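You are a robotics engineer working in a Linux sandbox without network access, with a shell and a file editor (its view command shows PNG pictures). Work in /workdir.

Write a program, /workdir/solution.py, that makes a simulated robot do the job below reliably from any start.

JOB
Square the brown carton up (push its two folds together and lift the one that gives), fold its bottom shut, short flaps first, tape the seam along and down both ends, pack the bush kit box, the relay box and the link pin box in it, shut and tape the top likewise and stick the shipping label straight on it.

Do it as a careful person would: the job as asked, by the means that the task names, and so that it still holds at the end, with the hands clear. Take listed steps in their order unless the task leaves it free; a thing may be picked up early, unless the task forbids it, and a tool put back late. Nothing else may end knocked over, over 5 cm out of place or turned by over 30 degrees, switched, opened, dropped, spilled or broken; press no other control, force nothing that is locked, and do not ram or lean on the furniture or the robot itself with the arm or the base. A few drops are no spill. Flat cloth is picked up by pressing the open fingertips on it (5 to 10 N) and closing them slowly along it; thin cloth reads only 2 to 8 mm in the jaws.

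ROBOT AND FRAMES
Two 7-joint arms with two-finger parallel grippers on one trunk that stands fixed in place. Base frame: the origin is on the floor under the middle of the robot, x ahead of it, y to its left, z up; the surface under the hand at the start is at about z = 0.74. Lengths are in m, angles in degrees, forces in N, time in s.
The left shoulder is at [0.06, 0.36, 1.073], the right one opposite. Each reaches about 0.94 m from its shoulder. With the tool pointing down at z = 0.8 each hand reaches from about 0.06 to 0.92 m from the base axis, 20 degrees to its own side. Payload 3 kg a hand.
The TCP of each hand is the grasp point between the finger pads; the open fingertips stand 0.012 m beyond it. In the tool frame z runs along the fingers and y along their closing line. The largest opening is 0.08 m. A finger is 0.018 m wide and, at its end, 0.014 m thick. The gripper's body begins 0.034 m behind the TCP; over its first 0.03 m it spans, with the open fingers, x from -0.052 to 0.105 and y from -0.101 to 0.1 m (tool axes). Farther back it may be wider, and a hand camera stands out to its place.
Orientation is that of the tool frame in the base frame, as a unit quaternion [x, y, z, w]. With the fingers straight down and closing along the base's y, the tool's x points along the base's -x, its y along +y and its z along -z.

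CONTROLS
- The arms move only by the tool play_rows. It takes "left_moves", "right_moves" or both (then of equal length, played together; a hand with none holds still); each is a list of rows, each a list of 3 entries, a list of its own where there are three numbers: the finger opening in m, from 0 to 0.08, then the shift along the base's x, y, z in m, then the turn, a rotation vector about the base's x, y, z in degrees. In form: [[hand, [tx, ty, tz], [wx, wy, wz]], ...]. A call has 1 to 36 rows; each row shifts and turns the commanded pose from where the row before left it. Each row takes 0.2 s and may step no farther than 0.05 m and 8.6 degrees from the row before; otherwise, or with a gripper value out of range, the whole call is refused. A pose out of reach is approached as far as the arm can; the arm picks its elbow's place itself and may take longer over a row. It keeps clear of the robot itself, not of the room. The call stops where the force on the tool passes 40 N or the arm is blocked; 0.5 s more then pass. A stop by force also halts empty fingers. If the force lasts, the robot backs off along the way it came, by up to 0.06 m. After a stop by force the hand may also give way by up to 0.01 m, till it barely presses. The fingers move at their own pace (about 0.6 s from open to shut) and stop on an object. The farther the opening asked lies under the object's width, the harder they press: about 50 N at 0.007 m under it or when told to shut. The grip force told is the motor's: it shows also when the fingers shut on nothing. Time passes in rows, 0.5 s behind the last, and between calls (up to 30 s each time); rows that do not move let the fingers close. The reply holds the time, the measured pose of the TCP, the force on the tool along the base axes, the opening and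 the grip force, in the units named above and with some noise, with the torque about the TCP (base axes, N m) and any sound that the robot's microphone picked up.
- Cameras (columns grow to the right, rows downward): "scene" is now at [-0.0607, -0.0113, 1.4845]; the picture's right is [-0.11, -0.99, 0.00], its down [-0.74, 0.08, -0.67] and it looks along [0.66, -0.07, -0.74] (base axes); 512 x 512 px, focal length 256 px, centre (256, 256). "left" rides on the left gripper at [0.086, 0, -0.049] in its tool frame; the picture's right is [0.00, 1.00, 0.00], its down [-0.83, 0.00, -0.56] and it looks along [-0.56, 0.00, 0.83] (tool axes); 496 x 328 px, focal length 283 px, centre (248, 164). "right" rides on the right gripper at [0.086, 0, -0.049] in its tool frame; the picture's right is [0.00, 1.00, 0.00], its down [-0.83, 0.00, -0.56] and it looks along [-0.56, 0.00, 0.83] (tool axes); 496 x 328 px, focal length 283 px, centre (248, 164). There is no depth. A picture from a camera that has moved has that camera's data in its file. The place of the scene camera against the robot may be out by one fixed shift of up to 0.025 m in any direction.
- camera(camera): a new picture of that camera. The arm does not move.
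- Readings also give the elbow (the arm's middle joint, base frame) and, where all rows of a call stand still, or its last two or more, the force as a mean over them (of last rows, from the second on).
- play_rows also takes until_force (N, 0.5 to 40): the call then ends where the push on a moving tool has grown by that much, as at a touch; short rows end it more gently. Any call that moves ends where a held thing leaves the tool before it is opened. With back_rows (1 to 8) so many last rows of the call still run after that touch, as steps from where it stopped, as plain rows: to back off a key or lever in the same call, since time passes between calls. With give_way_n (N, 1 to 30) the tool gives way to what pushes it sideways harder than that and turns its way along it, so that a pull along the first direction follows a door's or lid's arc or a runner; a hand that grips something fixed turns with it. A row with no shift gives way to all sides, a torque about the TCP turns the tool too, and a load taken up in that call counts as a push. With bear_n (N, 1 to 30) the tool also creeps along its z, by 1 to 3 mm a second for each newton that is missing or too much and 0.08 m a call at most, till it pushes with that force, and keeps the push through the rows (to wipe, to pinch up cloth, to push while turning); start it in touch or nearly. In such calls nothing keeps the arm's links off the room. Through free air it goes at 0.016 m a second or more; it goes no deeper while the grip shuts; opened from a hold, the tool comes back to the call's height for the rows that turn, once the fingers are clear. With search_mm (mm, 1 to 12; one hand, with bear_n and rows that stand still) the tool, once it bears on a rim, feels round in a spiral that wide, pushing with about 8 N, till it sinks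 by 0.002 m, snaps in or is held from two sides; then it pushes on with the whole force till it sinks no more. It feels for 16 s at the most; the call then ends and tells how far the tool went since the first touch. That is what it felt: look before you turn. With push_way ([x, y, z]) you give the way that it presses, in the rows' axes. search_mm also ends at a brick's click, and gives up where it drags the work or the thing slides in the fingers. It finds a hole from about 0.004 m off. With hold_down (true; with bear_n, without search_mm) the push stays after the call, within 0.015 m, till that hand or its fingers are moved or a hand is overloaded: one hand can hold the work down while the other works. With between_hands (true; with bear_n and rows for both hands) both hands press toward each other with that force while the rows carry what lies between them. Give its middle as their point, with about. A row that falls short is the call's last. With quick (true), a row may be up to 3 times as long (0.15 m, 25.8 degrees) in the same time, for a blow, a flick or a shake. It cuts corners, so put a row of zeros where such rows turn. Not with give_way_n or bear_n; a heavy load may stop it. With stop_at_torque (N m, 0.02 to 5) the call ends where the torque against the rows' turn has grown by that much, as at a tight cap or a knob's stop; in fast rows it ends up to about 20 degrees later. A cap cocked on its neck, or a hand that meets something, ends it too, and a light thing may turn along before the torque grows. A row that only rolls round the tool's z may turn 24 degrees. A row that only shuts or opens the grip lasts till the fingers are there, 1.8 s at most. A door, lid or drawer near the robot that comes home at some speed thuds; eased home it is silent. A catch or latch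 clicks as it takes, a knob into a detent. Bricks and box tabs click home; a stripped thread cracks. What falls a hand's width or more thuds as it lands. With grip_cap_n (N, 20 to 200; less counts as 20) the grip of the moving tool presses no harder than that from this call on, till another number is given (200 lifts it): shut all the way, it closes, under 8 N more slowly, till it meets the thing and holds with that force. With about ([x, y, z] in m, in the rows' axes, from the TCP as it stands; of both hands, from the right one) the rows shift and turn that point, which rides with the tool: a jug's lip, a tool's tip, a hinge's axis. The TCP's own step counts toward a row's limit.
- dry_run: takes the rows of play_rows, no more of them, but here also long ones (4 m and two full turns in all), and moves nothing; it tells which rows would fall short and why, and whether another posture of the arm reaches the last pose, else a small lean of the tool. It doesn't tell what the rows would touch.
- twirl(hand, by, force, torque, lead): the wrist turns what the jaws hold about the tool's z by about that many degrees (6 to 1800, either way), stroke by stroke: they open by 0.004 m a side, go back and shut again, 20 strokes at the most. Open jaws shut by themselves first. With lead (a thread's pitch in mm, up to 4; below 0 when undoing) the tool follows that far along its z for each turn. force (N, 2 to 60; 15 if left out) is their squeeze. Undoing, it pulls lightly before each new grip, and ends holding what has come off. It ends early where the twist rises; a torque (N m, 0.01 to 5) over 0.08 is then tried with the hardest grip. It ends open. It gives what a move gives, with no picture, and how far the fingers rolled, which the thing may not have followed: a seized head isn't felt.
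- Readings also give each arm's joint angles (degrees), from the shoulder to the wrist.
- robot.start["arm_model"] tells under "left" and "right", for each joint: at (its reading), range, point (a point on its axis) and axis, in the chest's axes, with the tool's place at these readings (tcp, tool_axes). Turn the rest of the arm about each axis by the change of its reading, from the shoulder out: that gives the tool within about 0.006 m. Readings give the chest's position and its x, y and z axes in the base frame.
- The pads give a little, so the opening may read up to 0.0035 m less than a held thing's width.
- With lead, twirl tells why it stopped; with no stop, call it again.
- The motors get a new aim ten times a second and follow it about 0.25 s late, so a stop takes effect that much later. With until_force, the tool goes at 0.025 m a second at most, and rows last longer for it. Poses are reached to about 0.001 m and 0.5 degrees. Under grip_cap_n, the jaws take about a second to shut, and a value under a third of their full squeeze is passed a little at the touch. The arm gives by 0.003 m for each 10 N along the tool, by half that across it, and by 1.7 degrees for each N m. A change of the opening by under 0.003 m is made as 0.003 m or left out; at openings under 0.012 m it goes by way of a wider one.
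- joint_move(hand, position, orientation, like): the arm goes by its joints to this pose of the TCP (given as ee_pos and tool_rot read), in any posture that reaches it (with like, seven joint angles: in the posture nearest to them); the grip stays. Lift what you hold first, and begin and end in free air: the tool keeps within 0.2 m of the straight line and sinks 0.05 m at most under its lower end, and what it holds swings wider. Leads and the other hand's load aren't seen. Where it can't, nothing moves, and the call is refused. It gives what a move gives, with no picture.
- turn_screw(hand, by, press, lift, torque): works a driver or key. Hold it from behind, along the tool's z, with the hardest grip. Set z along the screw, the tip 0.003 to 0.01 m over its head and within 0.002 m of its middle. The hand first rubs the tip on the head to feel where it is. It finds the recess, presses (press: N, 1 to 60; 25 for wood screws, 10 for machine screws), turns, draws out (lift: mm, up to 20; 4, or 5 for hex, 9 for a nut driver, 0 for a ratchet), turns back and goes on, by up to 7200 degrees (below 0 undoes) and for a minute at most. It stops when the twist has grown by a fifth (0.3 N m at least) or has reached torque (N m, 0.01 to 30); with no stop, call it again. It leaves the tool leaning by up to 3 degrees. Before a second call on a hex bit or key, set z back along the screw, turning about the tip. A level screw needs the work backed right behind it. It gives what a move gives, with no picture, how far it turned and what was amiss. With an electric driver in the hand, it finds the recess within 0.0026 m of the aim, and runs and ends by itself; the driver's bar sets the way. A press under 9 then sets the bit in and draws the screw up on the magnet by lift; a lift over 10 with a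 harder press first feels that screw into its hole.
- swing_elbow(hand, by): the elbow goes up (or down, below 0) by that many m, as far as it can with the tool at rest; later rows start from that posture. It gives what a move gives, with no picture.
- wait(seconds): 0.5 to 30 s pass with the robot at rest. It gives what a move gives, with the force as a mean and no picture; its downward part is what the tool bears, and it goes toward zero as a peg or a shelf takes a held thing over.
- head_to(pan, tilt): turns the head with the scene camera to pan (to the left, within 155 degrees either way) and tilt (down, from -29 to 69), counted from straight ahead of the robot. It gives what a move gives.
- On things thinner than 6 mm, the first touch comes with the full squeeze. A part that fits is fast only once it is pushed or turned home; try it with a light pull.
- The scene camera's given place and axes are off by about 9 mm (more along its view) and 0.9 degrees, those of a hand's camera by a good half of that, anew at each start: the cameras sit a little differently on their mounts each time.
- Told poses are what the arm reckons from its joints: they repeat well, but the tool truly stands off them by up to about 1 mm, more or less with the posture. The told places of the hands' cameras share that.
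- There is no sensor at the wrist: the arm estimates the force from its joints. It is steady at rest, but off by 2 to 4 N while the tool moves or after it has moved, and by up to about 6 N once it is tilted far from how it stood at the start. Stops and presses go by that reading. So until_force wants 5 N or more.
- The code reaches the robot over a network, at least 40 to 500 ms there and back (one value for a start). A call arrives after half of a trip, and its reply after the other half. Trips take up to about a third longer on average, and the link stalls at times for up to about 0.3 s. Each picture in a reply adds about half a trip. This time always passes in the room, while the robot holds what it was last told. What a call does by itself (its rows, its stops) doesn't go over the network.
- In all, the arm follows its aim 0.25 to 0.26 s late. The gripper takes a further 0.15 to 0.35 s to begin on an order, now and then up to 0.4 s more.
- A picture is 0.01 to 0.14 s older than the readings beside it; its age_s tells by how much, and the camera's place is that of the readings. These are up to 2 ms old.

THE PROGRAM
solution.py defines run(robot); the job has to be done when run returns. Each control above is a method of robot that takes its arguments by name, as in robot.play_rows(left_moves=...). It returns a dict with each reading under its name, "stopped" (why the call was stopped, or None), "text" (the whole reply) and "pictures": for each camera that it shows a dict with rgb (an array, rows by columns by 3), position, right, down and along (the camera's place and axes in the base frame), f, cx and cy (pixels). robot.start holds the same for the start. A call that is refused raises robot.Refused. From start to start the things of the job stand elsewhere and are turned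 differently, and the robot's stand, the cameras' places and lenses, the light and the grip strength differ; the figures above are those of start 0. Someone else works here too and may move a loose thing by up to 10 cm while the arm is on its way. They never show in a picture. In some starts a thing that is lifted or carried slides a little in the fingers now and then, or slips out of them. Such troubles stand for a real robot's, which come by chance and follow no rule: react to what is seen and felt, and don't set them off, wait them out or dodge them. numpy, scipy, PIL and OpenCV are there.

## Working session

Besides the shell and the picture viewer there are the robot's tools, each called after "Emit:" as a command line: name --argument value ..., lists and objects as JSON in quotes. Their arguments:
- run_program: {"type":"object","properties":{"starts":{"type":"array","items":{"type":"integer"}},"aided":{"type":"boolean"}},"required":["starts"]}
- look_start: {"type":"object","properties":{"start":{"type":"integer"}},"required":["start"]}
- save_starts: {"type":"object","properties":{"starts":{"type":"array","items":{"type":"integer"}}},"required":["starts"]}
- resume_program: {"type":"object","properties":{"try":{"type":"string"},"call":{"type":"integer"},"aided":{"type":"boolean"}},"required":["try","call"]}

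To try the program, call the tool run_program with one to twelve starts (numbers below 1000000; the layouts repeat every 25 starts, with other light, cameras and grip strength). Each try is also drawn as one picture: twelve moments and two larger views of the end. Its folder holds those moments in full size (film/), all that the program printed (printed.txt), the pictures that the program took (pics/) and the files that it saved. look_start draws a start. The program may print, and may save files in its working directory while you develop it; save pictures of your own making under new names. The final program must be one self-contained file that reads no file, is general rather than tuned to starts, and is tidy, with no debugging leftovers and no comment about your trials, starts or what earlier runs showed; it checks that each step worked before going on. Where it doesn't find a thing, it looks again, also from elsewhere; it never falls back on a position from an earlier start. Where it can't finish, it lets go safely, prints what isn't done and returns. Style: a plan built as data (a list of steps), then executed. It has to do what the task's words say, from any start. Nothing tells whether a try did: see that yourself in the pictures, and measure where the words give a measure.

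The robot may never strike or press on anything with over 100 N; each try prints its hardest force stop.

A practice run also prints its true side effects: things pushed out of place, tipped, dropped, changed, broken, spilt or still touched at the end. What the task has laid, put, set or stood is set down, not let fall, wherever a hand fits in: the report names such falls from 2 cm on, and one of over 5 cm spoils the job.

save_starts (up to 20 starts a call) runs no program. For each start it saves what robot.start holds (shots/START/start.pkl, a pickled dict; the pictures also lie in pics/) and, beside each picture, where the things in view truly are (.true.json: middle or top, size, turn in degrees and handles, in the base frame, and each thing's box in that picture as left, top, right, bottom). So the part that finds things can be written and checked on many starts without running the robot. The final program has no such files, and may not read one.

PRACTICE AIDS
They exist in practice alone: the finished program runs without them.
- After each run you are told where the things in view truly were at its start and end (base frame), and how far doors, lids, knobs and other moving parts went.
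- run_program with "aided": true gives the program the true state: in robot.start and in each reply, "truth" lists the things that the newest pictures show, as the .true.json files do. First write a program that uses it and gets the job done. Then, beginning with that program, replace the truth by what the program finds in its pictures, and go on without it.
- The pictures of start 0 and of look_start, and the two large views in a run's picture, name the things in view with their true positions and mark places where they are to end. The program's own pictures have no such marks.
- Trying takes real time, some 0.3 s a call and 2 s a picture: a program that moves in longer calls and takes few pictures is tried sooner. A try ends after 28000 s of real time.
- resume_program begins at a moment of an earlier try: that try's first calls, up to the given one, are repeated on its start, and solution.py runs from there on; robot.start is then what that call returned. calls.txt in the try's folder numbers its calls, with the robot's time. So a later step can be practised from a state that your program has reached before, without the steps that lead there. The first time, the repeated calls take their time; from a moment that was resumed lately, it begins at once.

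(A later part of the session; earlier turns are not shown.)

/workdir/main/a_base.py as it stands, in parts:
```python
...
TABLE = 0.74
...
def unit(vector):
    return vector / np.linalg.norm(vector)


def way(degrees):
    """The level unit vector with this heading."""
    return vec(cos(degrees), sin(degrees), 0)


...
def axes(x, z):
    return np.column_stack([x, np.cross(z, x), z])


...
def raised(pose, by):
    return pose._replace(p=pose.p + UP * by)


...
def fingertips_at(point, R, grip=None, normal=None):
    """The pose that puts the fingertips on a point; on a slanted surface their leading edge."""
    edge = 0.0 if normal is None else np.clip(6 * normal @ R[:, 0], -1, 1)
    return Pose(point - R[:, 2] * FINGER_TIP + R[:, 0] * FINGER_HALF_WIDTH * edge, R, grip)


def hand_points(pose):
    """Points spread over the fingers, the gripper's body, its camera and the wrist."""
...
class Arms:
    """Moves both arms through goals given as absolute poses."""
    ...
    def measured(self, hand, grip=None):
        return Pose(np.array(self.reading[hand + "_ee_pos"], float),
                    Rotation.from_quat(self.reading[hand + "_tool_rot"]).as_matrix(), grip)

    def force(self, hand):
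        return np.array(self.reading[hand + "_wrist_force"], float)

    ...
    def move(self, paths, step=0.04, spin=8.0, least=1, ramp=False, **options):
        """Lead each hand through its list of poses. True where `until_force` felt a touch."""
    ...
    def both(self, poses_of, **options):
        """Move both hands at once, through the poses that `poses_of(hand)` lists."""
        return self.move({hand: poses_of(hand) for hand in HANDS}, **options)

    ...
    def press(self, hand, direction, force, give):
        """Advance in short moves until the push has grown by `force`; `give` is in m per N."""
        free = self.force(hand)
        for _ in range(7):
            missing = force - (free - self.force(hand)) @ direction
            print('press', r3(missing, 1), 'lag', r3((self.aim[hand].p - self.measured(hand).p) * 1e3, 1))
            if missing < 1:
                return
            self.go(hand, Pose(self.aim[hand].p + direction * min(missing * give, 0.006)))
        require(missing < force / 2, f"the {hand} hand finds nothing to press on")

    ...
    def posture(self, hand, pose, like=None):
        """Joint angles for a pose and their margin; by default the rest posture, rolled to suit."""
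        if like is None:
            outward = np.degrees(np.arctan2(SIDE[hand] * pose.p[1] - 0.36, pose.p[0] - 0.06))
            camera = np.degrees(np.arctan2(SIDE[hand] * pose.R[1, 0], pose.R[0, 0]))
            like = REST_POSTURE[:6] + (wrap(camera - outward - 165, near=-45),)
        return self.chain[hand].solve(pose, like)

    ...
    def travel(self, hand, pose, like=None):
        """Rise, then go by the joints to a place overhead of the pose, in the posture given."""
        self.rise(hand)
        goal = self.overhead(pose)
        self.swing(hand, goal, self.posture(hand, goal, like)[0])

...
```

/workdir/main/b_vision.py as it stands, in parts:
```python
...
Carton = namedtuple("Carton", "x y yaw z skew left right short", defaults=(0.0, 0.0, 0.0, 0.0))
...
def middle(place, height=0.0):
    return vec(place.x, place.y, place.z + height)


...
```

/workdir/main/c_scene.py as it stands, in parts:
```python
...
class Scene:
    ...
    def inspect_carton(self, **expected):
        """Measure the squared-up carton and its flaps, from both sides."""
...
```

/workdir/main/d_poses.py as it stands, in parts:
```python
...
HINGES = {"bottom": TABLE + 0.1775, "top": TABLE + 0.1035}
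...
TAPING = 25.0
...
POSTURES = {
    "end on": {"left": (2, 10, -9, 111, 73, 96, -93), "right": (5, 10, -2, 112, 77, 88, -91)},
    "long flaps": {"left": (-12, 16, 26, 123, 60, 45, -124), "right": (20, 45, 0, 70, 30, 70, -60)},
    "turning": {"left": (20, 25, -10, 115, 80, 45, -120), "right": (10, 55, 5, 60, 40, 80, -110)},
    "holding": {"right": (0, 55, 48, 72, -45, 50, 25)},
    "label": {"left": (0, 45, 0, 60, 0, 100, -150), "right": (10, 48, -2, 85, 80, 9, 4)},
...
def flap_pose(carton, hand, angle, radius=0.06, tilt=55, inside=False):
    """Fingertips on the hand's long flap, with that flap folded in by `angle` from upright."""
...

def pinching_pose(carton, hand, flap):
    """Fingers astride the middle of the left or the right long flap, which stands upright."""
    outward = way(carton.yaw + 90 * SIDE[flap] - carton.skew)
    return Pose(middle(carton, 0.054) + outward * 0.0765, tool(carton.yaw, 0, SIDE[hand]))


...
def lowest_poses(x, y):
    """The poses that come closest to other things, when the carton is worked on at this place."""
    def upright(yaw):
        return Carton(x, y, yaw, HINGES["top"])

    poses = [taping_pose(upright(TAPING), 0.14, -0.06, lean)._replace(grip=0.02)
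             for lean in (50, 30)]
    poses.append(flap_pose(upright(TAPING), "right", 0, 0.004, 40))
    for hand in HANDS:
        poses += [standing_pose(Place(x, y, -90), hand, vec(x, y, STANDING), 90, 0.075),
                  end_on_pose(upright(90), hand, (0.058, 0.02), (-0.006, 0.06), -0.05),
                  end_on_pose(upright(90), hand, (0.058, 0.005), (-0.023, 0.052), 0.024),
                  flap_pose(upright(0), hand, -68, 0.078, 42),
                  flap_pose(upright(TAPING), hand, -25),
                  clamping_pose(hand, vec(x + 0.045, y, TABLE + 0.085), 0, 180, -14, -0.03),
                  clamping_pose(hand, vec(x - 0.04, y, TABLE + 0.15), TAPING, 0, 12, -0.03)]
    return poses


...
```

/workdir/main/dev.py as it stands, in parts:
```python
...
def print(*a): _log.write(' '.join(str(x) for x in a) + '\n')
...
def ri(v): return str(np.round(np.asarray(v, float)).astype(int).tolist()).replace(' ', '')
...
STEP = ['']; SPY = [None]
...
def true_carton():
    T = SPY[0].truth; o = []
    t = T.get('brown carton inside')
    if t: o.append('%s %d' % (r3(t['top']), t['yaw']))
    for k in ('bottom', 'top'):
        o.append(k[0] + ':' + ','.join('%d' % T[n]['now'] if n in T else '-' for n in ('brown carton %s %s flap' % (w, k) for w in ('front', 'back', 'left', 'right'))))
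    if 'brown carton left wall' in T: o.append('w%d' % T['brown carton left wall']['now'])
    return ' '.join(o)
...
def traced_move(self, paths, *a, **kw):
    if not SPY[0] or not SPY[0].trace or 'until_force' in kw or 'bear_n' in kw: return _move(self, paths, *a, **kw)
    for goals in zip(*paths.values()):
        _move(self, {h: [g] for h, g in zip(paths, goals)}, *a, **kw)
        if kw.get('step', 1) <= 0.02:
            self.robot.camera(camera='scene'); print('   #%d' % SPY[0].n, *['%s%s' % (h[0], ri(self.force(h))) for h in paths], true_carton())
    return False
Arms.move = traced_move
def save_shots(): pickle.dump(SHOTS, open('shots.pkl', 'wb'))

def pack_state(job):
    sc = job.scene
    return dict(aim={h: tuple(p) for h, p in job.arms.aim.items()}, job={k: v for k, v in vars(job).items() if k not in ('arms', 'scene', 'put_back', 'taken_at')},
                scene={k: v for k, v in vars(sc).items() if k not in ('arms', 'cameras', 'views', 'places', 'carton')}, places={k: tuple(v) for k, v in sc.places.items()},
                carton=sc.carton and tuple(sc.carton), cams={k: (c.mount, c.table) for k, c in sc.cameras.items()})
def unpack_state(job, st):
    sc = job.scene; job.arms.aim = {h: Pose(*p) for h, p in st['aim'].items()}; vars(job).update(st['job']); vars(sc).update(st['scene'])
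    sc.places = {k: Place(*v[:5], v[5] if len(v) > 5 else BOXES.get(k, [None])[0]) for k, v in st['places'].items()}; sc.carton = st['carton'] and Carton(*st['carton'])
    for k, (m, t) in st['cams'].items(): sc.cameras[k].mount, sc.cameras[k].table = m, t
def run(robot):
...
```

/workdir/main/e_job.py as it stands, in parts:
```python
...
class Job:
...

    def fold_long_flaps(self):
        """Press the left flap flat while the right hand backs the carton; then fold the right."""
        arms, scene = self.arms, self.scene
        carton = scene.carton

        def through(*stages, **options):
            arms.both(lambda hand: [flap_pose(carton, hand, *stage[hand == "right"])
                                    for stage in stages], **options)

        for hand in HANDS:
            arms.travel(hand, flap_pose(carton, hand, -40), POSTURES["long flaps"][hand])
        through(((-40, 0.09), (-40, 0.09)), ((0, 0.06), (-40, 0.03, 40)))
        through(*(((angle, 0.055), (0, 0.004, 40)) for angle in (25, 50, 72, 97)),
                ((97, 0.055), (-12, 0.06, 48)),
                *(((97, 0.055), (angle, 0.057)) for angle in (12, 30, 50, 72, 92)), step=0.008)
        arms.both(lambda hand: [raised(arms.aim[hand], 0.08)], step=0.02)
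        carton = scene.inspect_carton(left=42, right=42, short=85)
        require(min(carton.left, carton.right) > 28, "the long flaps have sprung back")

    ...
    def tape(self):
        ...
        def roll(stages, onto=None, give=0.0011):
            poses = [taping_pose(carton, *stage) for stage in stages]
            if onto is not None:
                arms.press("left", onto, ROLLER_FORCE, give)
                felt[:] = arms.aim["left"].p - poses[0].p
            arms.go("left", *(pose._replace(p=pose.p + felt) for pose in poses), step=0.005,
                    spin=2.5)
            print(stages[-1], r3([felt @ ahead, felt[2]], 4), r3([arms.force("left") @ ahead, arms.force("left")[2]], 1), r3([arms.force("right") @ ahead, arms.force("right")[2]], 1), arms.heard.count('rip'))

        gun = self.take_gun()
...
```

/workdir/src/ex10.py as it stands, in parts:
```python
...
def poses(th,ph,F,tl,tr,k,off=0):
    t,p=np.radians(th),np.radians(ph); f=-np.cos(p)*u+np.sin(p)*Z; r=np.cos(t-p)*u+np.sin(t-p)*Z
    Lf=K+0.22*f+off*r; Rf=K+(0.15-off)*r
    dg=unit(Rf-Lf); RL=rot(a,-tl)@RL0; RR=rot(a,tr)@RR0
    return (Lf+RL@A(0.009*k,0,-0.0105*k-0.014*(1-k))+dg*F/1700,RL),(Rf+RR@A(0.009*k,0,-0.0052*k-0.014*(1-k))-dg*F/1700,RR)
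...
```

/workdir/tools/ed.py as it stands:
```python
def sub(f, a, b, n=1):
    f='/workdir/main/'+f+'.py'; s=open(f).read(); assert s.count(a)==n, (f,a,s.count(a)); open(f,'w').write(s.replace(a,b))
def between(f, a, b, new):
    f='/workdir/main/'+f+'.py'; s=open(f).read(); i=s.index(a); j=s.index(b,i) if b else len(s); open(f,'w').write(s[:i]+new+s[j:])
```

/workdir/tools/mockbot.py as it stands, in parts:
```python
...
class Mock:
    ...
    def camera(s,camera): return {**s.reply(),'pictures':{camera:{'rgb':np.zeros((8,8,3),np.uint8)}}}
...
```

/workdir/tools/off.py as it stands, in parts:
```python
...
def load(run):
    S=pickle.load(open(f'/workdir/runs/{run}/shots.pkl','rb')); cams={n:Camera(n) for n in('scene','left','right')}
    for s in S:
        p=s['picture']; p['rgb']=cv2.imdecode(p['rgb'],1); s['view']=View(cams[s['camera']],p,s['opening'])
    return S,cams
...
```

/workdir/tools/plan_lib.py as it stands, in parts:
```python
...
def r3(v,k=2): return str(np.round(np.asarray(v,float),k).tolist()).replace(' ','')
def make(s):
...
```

```bash
cd /workdir && W=150 tools/L 240 | grep -v "^press\|inside\|   top\|held\b.*box"
```

```text
/workdir/runs/079_start4/
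[8] fold the long bottom flaps #210 t421 real 0
   #216 l[1,2,0] r[-1,-1,2] [0.662,0.039,0.911] -155 b:41,0,87,84 t:0,1,0,- w88
   #218 l[1,4,0] r[1,0,2] [0.663,0.038,0.911] -154 b:50,0,88,85 t:0,0,0,0 w88
   #220 l[0,2,4] r[1,-1,2] [0.664,0.039,0.911] -154 b:71,0,89,87 t:0,0,0,0 w88
   #222 l[1,1,14] r[-1,0,2] [0.664,0.039,0.911] -154 b:90,0,90,90 t:0,0,0,0 w87
   #224 l[1,1,12] r[-1,0,0] [0.664,0.039,0.911] -154 b:90,0,90,90 t:0,0,0,0 w87
   #226 l[1,1,12] r[0,-3,1] [0.66,0.046,0.911] -154 b:90,3,90,90 t:6,-1,0,0 w87
   #228 l[1,2,7] r[0,-2,2] [0.654,0.06,0.911] -154 b:90,6,90,90 t:13,-1,0,0 w87
   #230 l[0,3,5] r[0,-5,4] [0.65,0.067,0.912] -154 b:87,19,91,91 t:16,-1,0,0 w87
   #232 l[4,1,2] r[0,-4,16] [0.649,0.069,0.909] -154 b:84,35,89,89 t:18,-1,0,0 w88
   #234 l[4,-2,1] r[-2,2,22] [0.65,0.068,0.909] -154 b:84,68,89,89 t:18,-1,0,0 w88
   #236 l[2,0,-2] r[-2,1,1] [0.643,0.075,0.911] -154 b:51,33,87,86 t:7,-1,0,0 w88
   fit carton [0.6443,0.0712] 26.4 z0.917 [2,62,37,83] q0.66 | true [0.643,0.075,0.911] -154 b:51,33,87,86 t:7,-1,0,0 w88
[9] tape the bottom #243 t463 real 50
   fit tape gun [0.782,0.401] -5.7 q0.99 err -1.2 0.3 0.3
(-0.134, -0.06, -15) [0.0,0.0] [-1.0,-5.1] [-0.3,13.3] 0
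   TROUBLE #266 the left hand finds nothing to press on @ tape:1515,roll:1500
Could not tape the bottom: the left hand finds nothing to press on
   fit carton [0.6665,0.1278] 12.9 z0.917 [3,65,32,78] q0.07 | true [0.968,0.213,0.911] 127 b:51,33,87,86 t:7,-1,0,0 w88
   fit carton [0.8954,0.2896] -39.3 z0.917 [10,44,2,83] q0.14 | true [0.968,0.213,0.911] 127 b:41,41,86,86 t:7,0,0,0 w89
   fit carton [0.8972,0.2884] -39.0 z0.917 [11,45,1,83] q0.14 | true [0.968,0.213,0.911] 127 b:41,41,86,86 t:7,0,0,0 w89
Could not get clear: the carton cannot be made out
   fit carton [0.6696,0.1279] 13.8 z0.917 [4,69,33,80] q0.08 | true [0.968,0.213,0.911] 127 b:41,41,86,86 t:7,0,0,0 w89
   fit carton [0.8948,0.2916] -33.7 z0.917 [10,62,-5,85] q0.13 | true [0.968,0.213,0.911] 127 b:41,41,86,86 t:7,0,0,0 w89
   fit carton [0.8985,0.2876] -39.7 z0.917 [12,45,2,83] q0.15 | true [0.968,0.213,0.911] 127 b:41,41,86,86 t:7,0,0,0 w89
Could not get clear: the carton cannot be made out
   fit carton [0.672,0.1278] 14.3 z0.917 [3,70,32,79] q0.08 | true [0.968,0.213,0.911] 127 b:41,41,86,86 t:7,0,0,0 w89
   fit carton [0.8943,0.2927] -34.6 z0.917 [8,47,-4,85] q0.18 | true [0.968,0.213,0.911] 127 b:41,41,86,86 t:7,0,0,0 w89
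   fit carton [0.8973,0.2893] -34.1 z0.917 [11,60,-4,83] q0.16 | true [0.968,0.213,0.911] 127 b:41,41,86,86 t:7,0,0,0 w89
Could not get clear: the carton cannot be made out
   fit carton [0.66,0.1268] 12.5 z0.917 [3,62,37,77] q0.07 | true [0.968,0.213,0.911] 127 b:41,41,86,86 t:7,0,0,0 w89
   fit carton [0.8973,0.2871] -39.1 z0.917 [11,44,2,83] q0.14 | true [0.968,0.213,0.911] 127 b:41,41,86,86 t:7,0,0,0 w89
   fit carton [0.8988,0.2867] -40.6 z0.917 [12,44,3,82] q0.14 | true [0.968,0.213,0.911] 127 b:41,41,86,86 t:7,0,0,0 w89
Could not get clear: the carton cannot be made out
GAVE UP
end #380 t734 real 285
```

```bash
cd /workdir && grep "^press\|heard" runs/079_start4/log.txt | head -12; sed -n 250,275p runs/079_start4/calls.txt | tr '\n' ';'; ls runs/079_start4/film; python - <<'E'
import pickle
S=pickle.load(open('/workdir/runs/079_start4/shots.pkl','rb')); print([(s['n'],s['camera']) for s in S][:24])
E
```

```text
press 8.0 lag [0.3,-1.1,-0.1]
press 8.8 lag [0.2,-2.0,-0.0]
press 6.1 lag [1.3,-1.1,1.0]
press 5.3 lag [2.5,-0.2,0.7]
press 4.6 lag [2.1,0.1,0.5]
press 5.2 lag [1.7,-0.3,0.5]
press 6.1 lag [0.9,-1.1,0.6]
250 477.2 s play_rows;251 479.1 s play_rows;252 481.3 s play_rows;253 485.5 s play_rows;254 488.2 s joint_move;255 489.4 s play_rows;256 497.5 s play_rows;257 499.8 s play_rows;258 501.4 s play_rows;259 507.7 s play_rows;260 508.7 s play_rows;261 509.7 s play_rows;262 510.8 s play_rows;263 511.8 s play_rows;264 512.8 s play_rows;265 513.9 s play_rows;266 514.9 s play_rows;267 517.2 s play_rows;268 519.0 s play_rows;269 520.5 s play_rows;270 524.2 s joint_move;271 525.4 s play_rows;272 529.8 s play_rows;273 532.0 s play_rows;274 533.7 s play_rows;275 535.2 s play_rows;00_307s.png
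01_360s.png
02_401s.png
03_434s.png
04_441s.png
05_447s.png
06_451s.png
07_508s.png
08_575s.png
09_624s.png
10_673s.png
11_735s.png
[(216, 'scene'), (218, 'scene'), (220, 'scene'), (222, 'scene'), (224, 'scene'), (226, 'scene'), (228, 'scene'), (230, 'scene'), (232, 'scene'), (234, 'scene'), (236, 'scene'), (240, 'left'), (243, 'right'), (247, 'left'), (281, 'left'), (284, 'right'), (287, 'scene'), (290, 'left'), (293, 'right'), (296, 'scene'), (299, 'left'), (302, 'right'), (307, 'left'), (310, 'right')]
```

```bash
cd /workdir && python - <<'E'
exec(open('tools/ed.py').read())
sub('d_poses','''def pinching_pose(carton''','''def bracing_pose(carton, back=0.0):
    """The left hand astride its edge of the carton: one finger on the flap, one at the wall."""
    inward = way(carton.yaw - 90)
    on_flap, at_wall = (middle(carton, up) - inward * (0.0765 - across)
                        for across, up in ((0.044, 0.008), (-0.004, -0.025)))
    pointing = np.cross(way(carton.yaw), unit(on_flap - at_wall))
    R = axes(-way(carton.yaw), pointing * -np.sign(pointing[2]))
    return fingertips_at((on_flap + at_wall) / 2 - R[:, 2] * back, R,
                         np.linalg.norm(on_flap - at_wall))


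def pinching_pose(carton''')
E
cat > /tmp/t4.py <<'E'
exec(open('/workdir/tools/plan_lib.py').read())
j=make(4); a=j.arms
for z in HINGES.values():
  for x,y in ((0.63,0.12),(0.67,0.04),(0.68,-0.03)):
    c=Carton(x,y,25,z); p=bracing_pose(c); 
    for sg in (1,-1):
        q=p._replace(R=p.R@np.diag([sg,sg,1]))
        print(z,x,y,sg,r3(q.R[:,2]),[ (r3(v,0),int(m)) for v,m in (a.posture('left',q,(-12,16,26,123,60,45,-34)),a.posture('left',q))])
c=Carton(.66,.04,25,HINGES['top'])
from scipy.spatial.distance import cdist
for ang in (0,30,50,72,92): print(ang,cdist(hand_points(bracing_pose(c)),hand_points(flap_pose(c,'right',ang,0.057))).min())
print(hand_points(bracing_pose(c))[:,2].min()-TABLE)
E
python /tmp/t4.py
```

```text
0.9175 0.63 0.12 1 [0.24,-0.51,-0.82] [('[-6.0,14.0,24.0,132.0,60.0,23.0,-13.0]', 42), ('[3.0,13.0,15.0,131.0,63.0,25.0,-14.0]', 42)]
0.9175 0.63 0.12 -1 [0.24,-0.51,-0.82] [('[-26.0,17.0,44.0,133.0,51.0,19.0,-187.0]', 21), ('[3.0,13.0,15.0,131.0,63.0,25.0,-194.0]', 14)]
0.9175 0.67 0.04 1 [0.24,-0.51,-0.82] [('[3.0,22.0,22.0,121.0,51.0,19.0,1.0]', 52), ('[1.0,23.0,24.0,121.0,50.0,19.0,1.0]', 51)]
0.9175 0.67 0.04 -1 [0.24,-0.51,-0.82] [('[-18.0,28.0,43.0,123.0,29.0,13.0,-165.0]', 44), ('[1.0,23.0,24.0,121.0,50.0,19.0,-179.0]', 30)]
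0.9175 0.68 -0.03 1 [0.24,-0.51,-0.82] [('[12.0,27.0,19.0,114.0,45.0,17.0,11.0]', 50), ('[4.0,29.0,26.0,115.0,37.0,15.0,16.0]', 47)]
0.9175 0.68 -0.03 -1 [0.24,-0.51,-0.82] [('[-8.0,32.0,39.0,117.0,18.0,12.0,-150.0]', 44), ('[4.0,29.0,27.0,115.0,37.0,15.0,-164.0]', 44)]
0.8435 0.63 0.12 1 [0.24,-0.51,-0.82] [('[-6.0,25.0,25.0,128.0,70.0,17.0,-26.0]', 45), ('[-8.0,25.0,27.0,128.0,68.0,16.0,-25.0]', 45)]
0.8435 0.63 0.12 -1 [0.24,-0.51,-0.82] [('[-31.0,33.0,49.0,132.0,42.0,6.0,-188.0]', 21), ('[-8.0,25.0,27.0,128.0,69.0,16.0,-205.0]', 3)]
0.8435 0.67 0.04 1 [0.24,-0.51,-0.82] [('[3.0,32.0,23.0,118.0,60.0,13.0,-11.0]', 46), ('[-7.0,35.0,33.0,119.0,47.0,9.0,-3.0]', 41)]
0.8435 0.67 0.04 -1 [0.24,-0.51,-0.82] [('[-17.0,39.0,42.0,122.0,23.0,5.0,-165.0]', 37), ('[-7.0,35.0,33.0,119.0,47.0,9.0,-183.0]', 26)]
0.8435 0.68 -0.03 1 [0.24,-0.51,-0.82] [('[12.0,37.0,20.0,111.0,54.0,12.0,-1.0]', 44), ('[0.0,40.0,32.0,113.0,33.0,7.0,14.0]', 39)]
0.8435 0.68 -0.03 -1 [0.24,-0.51,-0.82] [('[-6.0,42.0,37.0,115.0,15.0,5.0,-152.0]', 37), ('[-0.0,40.0,32.0,113.0,33.0,6.0,-166.0]', 39)]
0 0.08370280155011108
30 0.05873955703669568
50 0.0443902428266368
72 0.028812633440819267
92 0.024111491855547357
0.07056859647958102
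```

```bash
cd /workdir && python - <<'E'
exec(open('tools/ed.py').read())
between('e_job','    def fold_long_flaps(self):','        carton = scene.inspect_carton(left=42, right=42, short=85)','''    def fold_long_flaps(self):
        """Fold the left flap and then the right one, each while the other hand backs the carton."""
        arms, scene = self.arms, self.scene
        carton = scene.carton

        def right(*stage):
            return flap_pose(carton, "right", *stage)

        arms.travel("left", bracing_pose(carton, 0.06))
        arms.travel("right", right(-40), POSTURES["long flaps"]["right"])
        arms.move({"left": [bracing_pose(carton, 0.1), bracing_pose(carton, 0.06)],
                   "right": [right(-40, 0.09), right(-40, 0.03, 40)]})
        arms.go("right", right(0, 0.004, 40), step=0.008)
        arms.go("left", bracing_pose(carton), step=0.008)
        arms.go("right", right(-12, 0.06, 48),
                *(right(angle, 0.057) for angle in (12, 30, 50, 72, 92)), step=0.008)
        arms.both(lambda hand: [raised(arms.aim[hand], 0.08)], step=0.02)
''')
sub('d_poses','''    pointing = np.cross(way(carton.yaw), unit(on_flap - at_wall))
    R = axes(-way(carton.yaw), pointing * -np.sign(pointing[2]))
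''','''    R = axes(-way(carton.yaw), np.cross(way(carton.yaw), unit(on_flap - at_wall)))
''')
sub('d_poses','''    poses.append(flap_pose(upright(TAPING), "right", 0, 0.004, 40))
''','''    poses += [flap_pose(upright(TAPING), "right", 0, 0.004, 40), bracing_pose(upright(TAPING)),
              flap_pose(upright(TAPING), "right", -25)]
''')
sub('d_poses','''                  flap_pose(upright(TAPING), hand, -25),
''','')
sub('a_base','''            print('press', r3(missing, 1), 'lag', r3((self.aim[hand].p - self.measured(hand).p) * 1e3, 1))
''','')
sub('dev','''Arms.move = traced_move
''','''Arms.move = traced_move
_press = Arms.press
def press(self, hand, direction, force, give):
    free, p0, out, go = self.force(hand), self.aim[hand].p, [], self.go
    def spy(*a, **k):
        go(*a, **k); out.append('%.0f:%.1f' % ((self.aim[hand].p - p0) @ direction * 1e3, (free - self.force(hand)) @ direction))
        if SPY[0].trace: self.robot.camera(camera='scene'); print('      ', out[-1], 'r', ri(self.force('right')), true_carton())
    self.go = spy; tr = SPY[0].trace
    try: return _press(self, hand, direction, force, give)
    finally: del self.go; print('   press', *out, 'r', ri(self.force('right')))
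Arms.press = press
''')
sub('dev',"if not SPY[0] or not SPY[0].trace or 'until_force' in kw","if not SPY[0] or not SPY[0].trace or 'go' in vars(self) or STEP[0].startswith('tape') or 'until_force' in kw")
sub('e_job','''            print(stages[-1], r3([felt @ ahead, felt[2]], 4), r3([arms.force("left") @ ahead, arms.force("left")[2]], 1), r3([arms.force("right") @ ahead, arms.force("right")[2]], 1), arms.heard.count('rip'))
''','')
E
python /tmp/t4.py | head -2; tools/B from=078:8 t=8,9 last=9 tries=1
```

```text
0.9175 0.63 0.12 1 [0.24,-0.51,-0.82] [('[-6.0,14.0,24.0,132.0,60.0,23.0,-13.0]', 42), ('[3.0,13.0,15.0,131.0,63.0,25.0,-14.0]', 42)]
0.9175 0.63 0.12 -1 [0.24,-0.51,-0.82] [('[-26.0,17.0,44.0,133.0,51.0,19.0,-187.0]', 21), ('[3.0,13.0,15.0,131.0,63.0,25.0,-194.0]', 14)]
resume 078_start4 call 210 | calls.txt: 242 489.3 s camera
```

Emit:
resume_program --try "078_start4" --call 210 --aided true

```text
start 4: the program ran to its end; ended at 625 s after 117 calls; force stops 0; side effects: none; picture: runs/080_start4/film.png
truly, at the start (base frame, m): brown carton middle [0.74, 0.127, 0.742], turned -90.0 degrees; bush kit box middle [0.668, -0.238, 0.758], turned -120.0 degrees; brown carton inside top [0.695, 0.127, 0.818], turned -90.0 degrees; relay box middle [0.574, 0.24, 0.758], turned 89.0 degrees; link pin box middle [0.898, 0.127, 0.755], turned 98.0 degrees; shipping label middle [0.8, -0.292, 0.815], turned -70.0 degrees; brown carton right bottom flap middle [0.656, -0.058, 0.744], turned to -0.0 degrees (shut 90.0, open 0.0); label feeder middle [0.824, -0.284, 0.777], turned -70.0 degrees; brown carton back bottom flap middle [0.652, -0.023, 0.751], turned to 0.0 degrees (shut 90.0, open 0.0); brown carton right wall middle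 [0.741, -0.058, 0.744], turned to 2.0 degrees (shut 90.0, open 0.0); brown carton back wall middle [0.741, -0.022, 0.751], turned to 178.0 degrees (shut 90.0, open 0.0); brown carton left bottom flap middle [0.655, 0.162, 0.748], turned to 0.0 degrees (shut 90.0, open 0.0); brown carton right top flap middle [0.826, -0.057, 0.744], turned to -0.0 degrees (shut 90.0, open 0.0); brown carton front bottom flap middle [0.651, 0.127, 0.742], turned to 0.0 degrees (shut 90.0, open 0.0); brown carton back top flap middle [0.829, -0.022, 0.751], turned to 0.0 degrees (shut 90.0, open 0.0); brown carton left wall middle [0.739, 0.163, 0.748], turned to 2.0 degrees (shut 90.0, open 0.0)
truly, at the end (base frame, m): brown carton middle [0.614, 0.114, 0.866], turned -153.0 degrees; bush kit box middle [0.662, -0.509, 0.758], turned -90.0 degrees; brown carton inside top [0.649, 0.045, 0.911], turned -153.0 degrees; relay box middle [0.66, 0.583, 0.758], turned 0.0 degrees; link pin box middle [0.745, 0.629, 0.755], turned 89.0 degrees; shipping label middle [0.8, -0.292, 0.815], turned -70.0 degrees; brown carton right bottom flap middle [0.584, 0.014, 0.913], turned to 90.0 degrees (shut 90.0, open 0.0); brown carton right wall middle [0.551, -0.005, 0.866], turned to 91.4 degrees (shut 90.0, open 0.0); brown carton back bottom flap middle [0.67, 0.013, 0.917], turned to 90.3 degrees (shut 90.0, open 0.0); brown carton front bottom flap middle [0.631, 0.08, 0.917], turned to 90.2 degrees (shut 90.0, open 0.0); brown carton back wall middle [0.687, -0.021, 0.866], turned to 88.6 degrees (shut 90.0, open 0.0); brown carton right top flap middle [0.551, -0.004, 0.782], turned to -0.1 degrees (shut 90.0, open 0.0); brown carton left bottom flap middle [0.717, 0.079, 0.913], turned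 to 90.0 degrees (shut 90.0, open 0.0); brown carton back top flap middle [0.687, -0.021, 0.778], turned to 0.7 degrees (shut 90.0, open 0.0); brown carton front top flap middle [0.614, 0.113, 0.778], turned to 1.2 degrees (shut 90.0, open 0.0); brown carton left wall middle [0.75, 0.097, 0.866], turned to 91.4 degrees (shut 90.0, open 0.0)
truly, parts that move: brown carton right bottom flap turns from 90 (shut) to 0 (open) degrees: -0 at the start, -0 to 90 on the way, 90 at the end; brown carton back bottom flap turns from 90 (shut) to 0 (open) degrees: 0 at the start, -0.2 to 90.3 on the way, 90.3 at the end; brown carton right wall turns from 90 (shut) to 0 (open) degrees: 2 at the start, 2 to 92.4 on the way, 91.4 at the end; brown carton back wall turns from 90 (shut) to 0 (open) degrees: 178 at the start, 87.6 to 178 on the way, 88.6 at the end; brown carton left bottom flap turns from 90 (shut) to 0 (open) degrees: 0 at the start, 0 to 90 on the way, 90 at the end; brown carton right top flap turns from 90 (shut) to 0 (open) degrees: -0 at the start, -0.1 to -0 on the way, -0.1 at the end; brown carton front bottom flap turns from 90 (shut) to 0 (open) degrees: 0 at the start, 0 to 90.3 on the way, 90.2 at the end; brown carton back top flap turns from 90 (shut) to 0 (open) degrees: 0 at the start, 0 to 3 on the way, 0.7 at the end
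```

```bash
cd /workdir && W=150 tools/L 240
```

```text
/workdir/runs/080_start4/
[8] fold the long bottom flaps #210 t421 real 0
   #216 r[0,0,2] [0.662,0.039,0.911] -155 b:41,0,87,84 t:0,1,0,- w88
   #218 l[-1,4,6] [0.664,0.038,0.911] -154 b:78,0,89,88 t:0,1,0,- w87
   #220 r[-1,0,2] [0.665,0.036,0.911] -154 b:78,0,89,88 t:0,1,0,0 w87
   #222 r[1,-4,1] [0.664,0.038,0.911] -154 b:78,10,89,88 t:0,1,0,0 w87
   #224 r[0,-4,4] [0.662,0.042,0.911] -154 b:80,23,89,88 t:3,1,0,0 w87
   #226 r[4,-10,3] [0.661,0.046,0.915] -154 b:83,41,89,89 t:0,1,0,0 w87
   #228 r[1,-7,5] [0.662,0.043,0.911] -154 b:79,65,89,89 t:4,1,0,0 w87
   #230 r[-2,0,5] [0.663,0.041,0.911] -154 b:79,87,89,89 t:3,3,0,0 w87
   #232 l[1,0,-2] r[-2,0,1] [0.658,0.046,0.911] -154 b:46,43,87,87 t:1,0,0,0 w88
   fit carton [0.6579,0.0439] 26.7 z0.917 [3,52,47,84] q0.75 | true [0.658,0.046,0.911] -154 b:46,43,87,87 t:1,0,0,0 w88
[9] tape the bottom #239 t460 real 42
   fit tape gun [0.782,0.401] -5.8 q1.00 err -1.5 0.1 0.2
       6:-0.7 r [-2,-1,12] [0.658,0.046,0.911] -154 b:90,90,90,90 t:1,0,0,0 w88
       12:2.0 r [-2,-1,13] [0.658,0.046,0.911] -154 b:90,90,90,90 t:1,0,0,0 w88
       18:5.0 r [0,1,12] [0.658,0.046,0.911] -154 b:90,90,90,90 t:1,0,0,0 w88
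       21:6.3 r [1,2,12] [0.658,0.046,0.911] -154 b:90,90,90,90 t:1,0,0,0 w88
       23:6.6 r [1,2,12] [0.658,0.046,0.911] -154 b:90,90,90,90 t:1,0,0,0 w88
       25:5.9 r [1,2,12] [0.658,0.046,0.911] -154 b:90,90,90,90 t:1,0,0,0 w88
       27:6.6 r [1,2,12] [0.656,0.047,0.911] -155 b:90,90,90,90 t:1,0,0,0 w88
   press 6:-0.7 12:2.0 18:5.0 21:6.3 23:6.6 25:5.9 27:6.6 r [1,2,12]
       3:-0.7 r [2,3,12] [0.656,0.047,0.911] -155 b:90,90,90,90 t:1,0,0,0 w88
       7:2.3 r [1,3,12] [0.656,0.047,0.911] -155 b:90,90,90,90 t:1,0,0,0 w88
       9:7.5 r [2,3,12] [0.656,0.047,0.911] -155 b:90,90,90,90 t:1,0,0,0 w88
   press 3:-0.7 7:2.3 9:7.5 r [2,3,12]
       6:-0.1 r [-1,0,16] [0.656,0.047,0.911] -155 b:90,90,90,90 t:1,0,0,0 w88
       12:-0.5 r [-1,0,17] [0.656,0.047,0.911] -155 b:90,90,90,90 t:1,0,0,0 w88
       18:2.4 r [0,0,17] [0.656,0.047,0.911] -155 b:90,90,90,90 t:1,0,0,0 w88
       24:5.7 r [-1,0,17] [0.655,0.047,0.911] -154 b:90,90,90,90 t:1,0,0,0 w88
       27:5.6 r [-1,0,17] [0.654,0.047,0.911] -154 b:90,90,90,90 t:1,0,0,0 w88
       29:4.9 r [0,0,17] [0.651,0.046,0.911] -153 b:90,90,90,90 t:1,0,0,0 w88
       33:6.1 r [-1,0,15] [0.649,0.046,0.911] -153 b:90,90,90,90 t:1,0,0,0 w88
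   press 6:-0.1 12:-0.5 18:2.4 24:5.7 27:5.6 29:4.9 33:6.1 r [-1,0,15]
   #301 heard snap
   fit carton [0.6506,0.0462] 27.8 z0.917 [1,115,88,88] q0.65 | true [0.649,0.045,0.911] -153 b:90,90,90,90 t:1,0,0,0 w91
end #327 t624 real 281
```

```bash
cd /workdir && wc -l main/*.py && cat main/a_base.py
```

```text
  352 main/a_base.py
  397 main/b_vision.py
  225 main/c_scene.py
  200 main/d_poses.py
  111 main/dev.py
  615 main/e_job.py
 1900 total
"""Squares up a flat carton, tapes its bottom, packs three boxes, tapes its top and labels it.

The job is the list PLAN near the end. Before it come the geometry, the arms, the vision and the
steps themselves. Lengths are in m, angles in degrees, forces in N, all in the base frame.
"""
from collections import Counter, namedtuple

import cv2
import numpy as np
from scipy.spatial.transform import Rotation


class Trouble(Exception):
    """A move or a check did not come out as it should."""


def require(condition, complaint):
    if not condition:
        raise Trouble(complaint)


# ---------------------------------------------------------------------------------------------
# Geometry
# ---------------------------------------------------------------------------------------------

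TABLE = 0.74
HANDS = ("left", "right")
SIDE = {"left": 1, "right": -1}
AHEAD, LEFT, UP = np.eye(3)

# A goal for one hand; an entry that is None stays as it is.
Pose = namedtuple("Pose", "p R grip", defaults=(None, None, None))


def vec(*values):
    return np.array(values, float)


def sin(degrees):
    return np.sin(np.radians(degrees))


def cos(degrees):
    return np.cos(np.radians(degrees))


def unit(vector):
    return vector / np.linalg.norm(vector)


def way(degrees):
    """The level unit vector with this heading."""
    return vec(cos(degrees), sin(degrees), 0)


def wrap(angle, period=360.0, near=0.0):
    """The angle that equals this one, up to whole periods, and lies closest to `near`."""
    return near + (angle - near + period / 2) % period - period / 2


def turn(axis, degrees):
    return Rotation.from_rotvec(unit(axis) * degrees, degrees=True).as_matrix()


def axes(x, z):
    return np.column_stack([x, np.cross(z, x), z])


def tool(heading, tilt=0.0, camera=-1):
    """Fingers that point down, swung toward `heading` by `tilt` and closing across it.

    The hand camera is ahead of the fingers (1) or behind them (-1).
    """
    ahead = way(heading)
    return axes(camera * (ahead * cos(tilt) + UP * sin(tilt)), ahead * sin(tilt) - UP * cos(tilt))


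def raised(pose, by):
    return pose._replace(p=pose.p + UP * by)


def block(*values):
    """All combinations of the given coordinates, as rows."""
    return np.array(np.meshgrid(*values), float).reshape(len(values), -1).T


# ---------------------------------------------------------------------------------------------
# The hands' shape, and their distance from the things on the table
# ---------------------------------------------------------------------------------------------

FINGER_TIP = 0.012
FINGER_HALF_WIDTH = 0.009
FINGER_THICKNESS = 0.014
WIDE_OPEN = 0.08
CAMERA_AT = vec(0.086, 0, -0.049)
CAMERA_LEAN = 34.2

# An upright block that stands on the table: middle, heading, half sizes and height of its top.
Obstacle = namedtuple("Obstacle", "x y yaw half_x half_y top")


def fingertips_at(point, R, grip=None, normal=None):
    """The pose that puts the fingertips on a point; on a slanted surface their leading edge."""
    edge = 0.0 if normal is None else np.clip(6 * normal @ R[:, 0], -1, 1)
    return Pose(point - R[:, 2] * FINGER_TIP + R[:, 0] * FINGER_HALF_WIDTH * edge, R, grip)


def hand_points(pose):
    """Points spread over the fingers, the gripper's body, its camera and the wrist."""
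    inner = pose.grip / 2
    outer = inner + FINGER_THICKNESS
    parts = [
        block((-0.009, 0.009), (-outer, -inner, inner, outer), (FINGER_TIP, -0.012)),
        block((-0.012, 0.012), (-outer - 0.014, outer + 0.014), (-0.03,)),
        block((-0.028, 0, 0.028), np.linspace(-0.104, 0.104, 11), (-0.036, -0.075, -0.112)),
        block((-0.055,), (-0.04, 0, 0.04), (-0.04, -0.075, -0.112)),
        block((0.05, 0.07, 0.09, 0.11), (-0.024, 0, 0.024), (-0.04, -0.085)),
        np.array([way(angle) * 0.05 - UP * back
                  for angle in range(0, 360, 30) for back in (0.12, 0.16, 0.2, 0.24)]),
    ]
    return pose.p + np.vstack(parts) @ pose.R.T


def gap(points, obstacles):
    """The least distance between the points and the obstacles, below 0 where one is inside."""
    least = 1.0
    for item in obstacles:
        offset = points - vec(item.x, item.y, item.top)
        beyond = np.column_stack([abs(offset @ way(item.yaw)) - item.half_x,
                                  abs(offset @ way(item.yaw + 90)) - item.half_y, offset[:, 2]])
        distance = np.linalg.norm(np.maximum(beyond, 0), axis=1) + np.minimum(beyond.max(1), 0)
        least = min(least, distance.min())
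    return least


def clearance(poses, obstacles):
    return gap(np.vstack([hand_points(pose) for pose in poses]), obstacles)


# ---------------------------------------------------------------------------------------------
# The arms
# ---------------------------------------------------------------------------------------------

REST_POSTURE = (10, 5, 4, 115, 0, 60, 15)


def other(hand):
    return HANDS[hand == "left"]


def rest_pose(hand):
    return Pose(vec(0.52, 0.45 * SIDE[hand], 1.12), tool(0))


class Chain:
    """The kinematics of one arm, for choosing postures and judging reach."""

    def __init__(self, start, hand):
        model, chest = start["arm_model"][hand], np.array(start["chest position"])
        self.at = np.radians(model["at"])
        self.low, self.high = np.radians(model["range"]).T
        self.points = np.array(model["point"]) + chest
        self.axes = np.array([unit(np.array(axis, float)) for axis in model["axis"]])
        self.crosses = [np.cross(np.eye(3), axis) for axis in self.axes]
        self.tcp = np.array(model["tcp"]) + chest
        self.tool = Rotation.from_matrix(np.array(model["tool_axes"]).T).as_matrix()

    def forward(self, q):
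        """The tool's pose at these joint angles (radians), and the Jacobian there."""
        R, shift, points, directions = np.eye(3), np.zeros(3), [], []
        for point, axis, cross, angle in zip(self.points, self.axes, self.crosses, q - self.at):
            points.append(R @ point + shift)
            directions.append(R @ axis)
            step = np.eye(3) + np.sin(angle) * cross + (1 - np.cos(angle)) * cross @ cross
            shift = shift + R @ (point - step @ point)
            R = R @ step
        p, directions = R @ self.tcp + shift, np.array(directions)
        jacobian = np.vstack([np.cross(directions, p - np.array(points)).T, 0.3 * directions.T])
        return Pose(p, R @ self.tool), jacobian

    def solve(self, goal, like):
        """Joint angles near `like` for the goal, and the degrees left to the nearest joint stop.

        The margin is negative where the goal is out of reach.
        """
        q = np.radians(like)
        for _ in range(40):
            pose, jacobian = self.forward(q)
            twist = Rotation.from_matrix(goal.R @ pose.R.T).as_rotvec()
            error = np.r_[goal.p - pose.p, 0.3 * twist]
            if np.linalg.norm(error) < 5e-4:
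                return np.degrees(q), np.degrees(np.minimum(q - self.low, self.high - q).min())
            change = jacobian.T @ np.linalg.solve(jacobian @ jacobian.T + 1e-4 * np.eye(6), error)
            q = np.clip(q + change * min(1, 0.3 / abs(change).max()), self.low, self.high)
        return np.degrees(q), -1.0


class Arms:
    """Moves both arms through goals given as absolute poses."""

    def __init__(self, robot):
        self.robot = robot
        self.reading = dict(robot.start)
        self.chain = {hand: Chain(robot.start, hand) for hand in HANDS}
        self.aim = {hand: self.measured(hand, WIDE_OPEN) for hand in HANDS}
        self.ceiling = TABLE + 0.3
        self.heard = ""

    def call(self, control, **arguments):
        reply = getattr(self.robot, control)(**arguments)
        self.reading.update(reply)
        self.heard += "".join(line for line in reply["text"].splitlines() if "heard" in line)
        return reply

    def measured(self, hand, grip=None):
        return Pose(np.array(self.reading[hand + "_ee_pos"], float),
                    Rotation.from_quat(self.reading[hand + "_tool_rot"]).as_matrix(), grip)

    def force(self, hand):
        return np.array(self.reading[hand + "_wrist_force"], float)

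    def opening(self, hand):
        return self.reading[hand + "_grip_width"]

    def take_up(self, hands):
        """After a stop, the commanded poses are the measured ones."""
        for hand in hands:
            self.aim[hand] = self.measured(hand, self.aim[hand].grip)

    def rows(self, paths, step, spin, least, ramp):
        """Rows that lead through the goals, with both hands reaching theirs at the same time."""
        rows = {hand: [] for hand in paths}
        for goals in zip(*paths.values()):
            legs, count = [], least
            for hand, goal in zip(paths, goals):
                start = self.aim[hand]
                goal = Pose(*(old if new is None else new for old, new in zip(start, goal)))
                shift = goal.p - start.p
                twist = Rotation.from_matrix(goal.R @ start.R.T).as_rotvec(degrees=True)
                count = max(count, np.linalg.norm(shift) / step, np.linalg.norm(twist) / spin)
                legs.append((hand, start.grip if ramp else goal.grip, goal.grip, shift, twist))
                self.aim[hand] = goal
            count = int(np.ceil(count))
            for hand, first, last, shift, twist in legs:
                rows[hand] += [[float(grip), (shift / count).tolist(), (twist / count).tolist()]
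                               for grip in np.linspace(first, last, count + 1)[1:]]
        return rows

    def move(self, paths, step=0.04, spin=8.0, least=1, ramp=False, **options):
        """Lead each hand through its list of poses. True where `until_force` felt a touch."""
        rows = self.rows(paths, step, spin, least, ramp)
        for first in range(0, len(rows[next(iter(rows))]), 36):
            batch = {hand + "_moves": moves[first:first + 36] for hand, moves in rows.items()}
            reply = self.call("play_rows", **batch, **options)
            stopped = reply["stopped"]
            if stopped:
                self.take_up(HANDS if "limit" in stopped else paths)
                touched = "as was asked" in stopped or "blocked" in stopped
                require(touched and "until_force" in options, stopped)
                return True
            for hand in paths:
                if any(key.startswith(hand) and "out of reach" in key for key in reply):
                    short = np.linalg.norm(self.aim[hand].p - self.measured(hand).p)
                    self.take_up([hand] if short < 0.012 else paths)
                    require(short < 0.012, f"the {hand} arm does not reach")
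        return False

    def go(self, hand, *poses, **options):
        return self.move({hand: poses}, **options)

    def both(self, poses_of, **options):
        """Move both hands at once, through the poses that `poses_of(hand)` lists."""
        return self.move({hand: poses_of(hand) for hand in HANDS}, **options)

    def grasp(self, hand, force):
        """Shut the fingers and give the width that they stopped at."""
        self.go(hand, Pose(grip=0.0), grip_cap_n=force)
        return self.opening(hand)

    def press(self, hand, direction, force, give):
        """Advance in short moves until the push has grown by `force`; `give` is in m per N."""
        free = self.force(hand)
        for _ in range(7):
            missing = force - (free - self.force(hand)) @ direction
            if missing < 1:
                return
            self.go(hand, Pose(self.aim[hand].p + direction * min(missing * give, 0.006)))
        require(missing < force / 2, f"the {hand} hand finds nothing to press on")

    def overhead(self, pose):
        """The pose, raised as far as needed for the whole hand to pass over everything."""
        lowest = hand_points(pose._replace(grip=WIDE_OPEN))[:, 2].min()
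        return raised(pose, max(0.0, self.ceiling - lowest))

    def rise(self, *hands):
        paths = {hand: [self.overhead(self.aim[hand])] for hand in hands}
        if any(path[0].p[2] > self.aim[hand].p[2] + 0.003 for hand, path in paths.items()):
            self.move(paths)

    def posture(self, hand, pose, like=None):
        """Joint angles for a pose and their margin; by default the rest posture, rolled to suit."""
        if like is None:
            outward = np.degrees(np.arctan2(SIDE[hand] * pose.p[1] - 0.36, pose.p[0] - 0.06))
            camera = np.degrees(np.arctan2(SIDE[hand] * pose.R[1, 0], pose.R[0, 0]))
            like = REST_POSTURE[:6] + (wrap(camera - outward - 165, near=-45),)
        return self.chain[hand].solve(pose, like)

    def can_reach(self, hand, pose, like=None):
        """Whether the arm gets to the pose, and to the place overhead of it."""
        return all(self.posture(hand, goal, like)[1] > 5 for goal in (pose, self.overhead(pose)))

    def swing(self, hand, pose, angles, splits=2):
        """Go by the joints; a way that is refused is tried in two halves."""
        try:
            reply = self.call("joint_move", hand=hand, position=pose.p.tolist(),
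                              orientation=Rotation.from_matrix(pose.R).as_quat().tolist(),
                              like=[float(angle) for angle in angles])
        except self.robot.Refused as refusal:
            require(splits > 0, f"the {hand} arm finds no way: {refusal}")
            between = (np.array(self.reading[hand + "_joint angles"]) + angles) / 2
            half = self.overhead(self.chain[hand].forward(np.radians(between))[0])
            self.swing(hand, half, self.chain[hand].solve(half, between)[0], splits - 1)
            self.swing(hand, pose, angles, splits - 1)
            return
        self.aim[hand] = pose._replace(grip=self.aim[hand].grip)
        if reply["stopped"]:
            self.take_up([hand])
            raise Trouble(reply["stopped"])

    def travel(self, hand, pose, like=None):
        """Rise, then go by the joints to a place overhead of the pose, in the posture given."""
        self.rise(hand)
        goal = self.overhead(pose)
        self.swing(hand, goal, self.posture(hand, goal, like)[0])

    def reach(self, hand, pose, like=None):
        """Get to a pose: straight where it is close, else by way of a place overhead of it."""
        aim = self.aim[hand]
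        turned = Rotation.from_matrix(pose.R @ aim.R.T).magnitude()
        if np.linalg.norm((pose.p - aim.p)[:2]) > 0.12 or turned > np.radians(45):
            self.travel(hand, pose, like)
        aim = self.aim[hand]
        if np.linalg.norm(pose.p - aim.p) > 1e-4 or pose.grip != aim.grip or turned > 1e-3:
            self.go(hand, pose)

    def rest(self, *hands):
        away = [hand for hand in hands
                if np.linalg.norm(self.aim[hand].p - rest_pose(hand).p) > 0.01]
        if away:
            self.rise(*away)
        for hand in away:
            self.travel(hand, rest_pose(hand))
```

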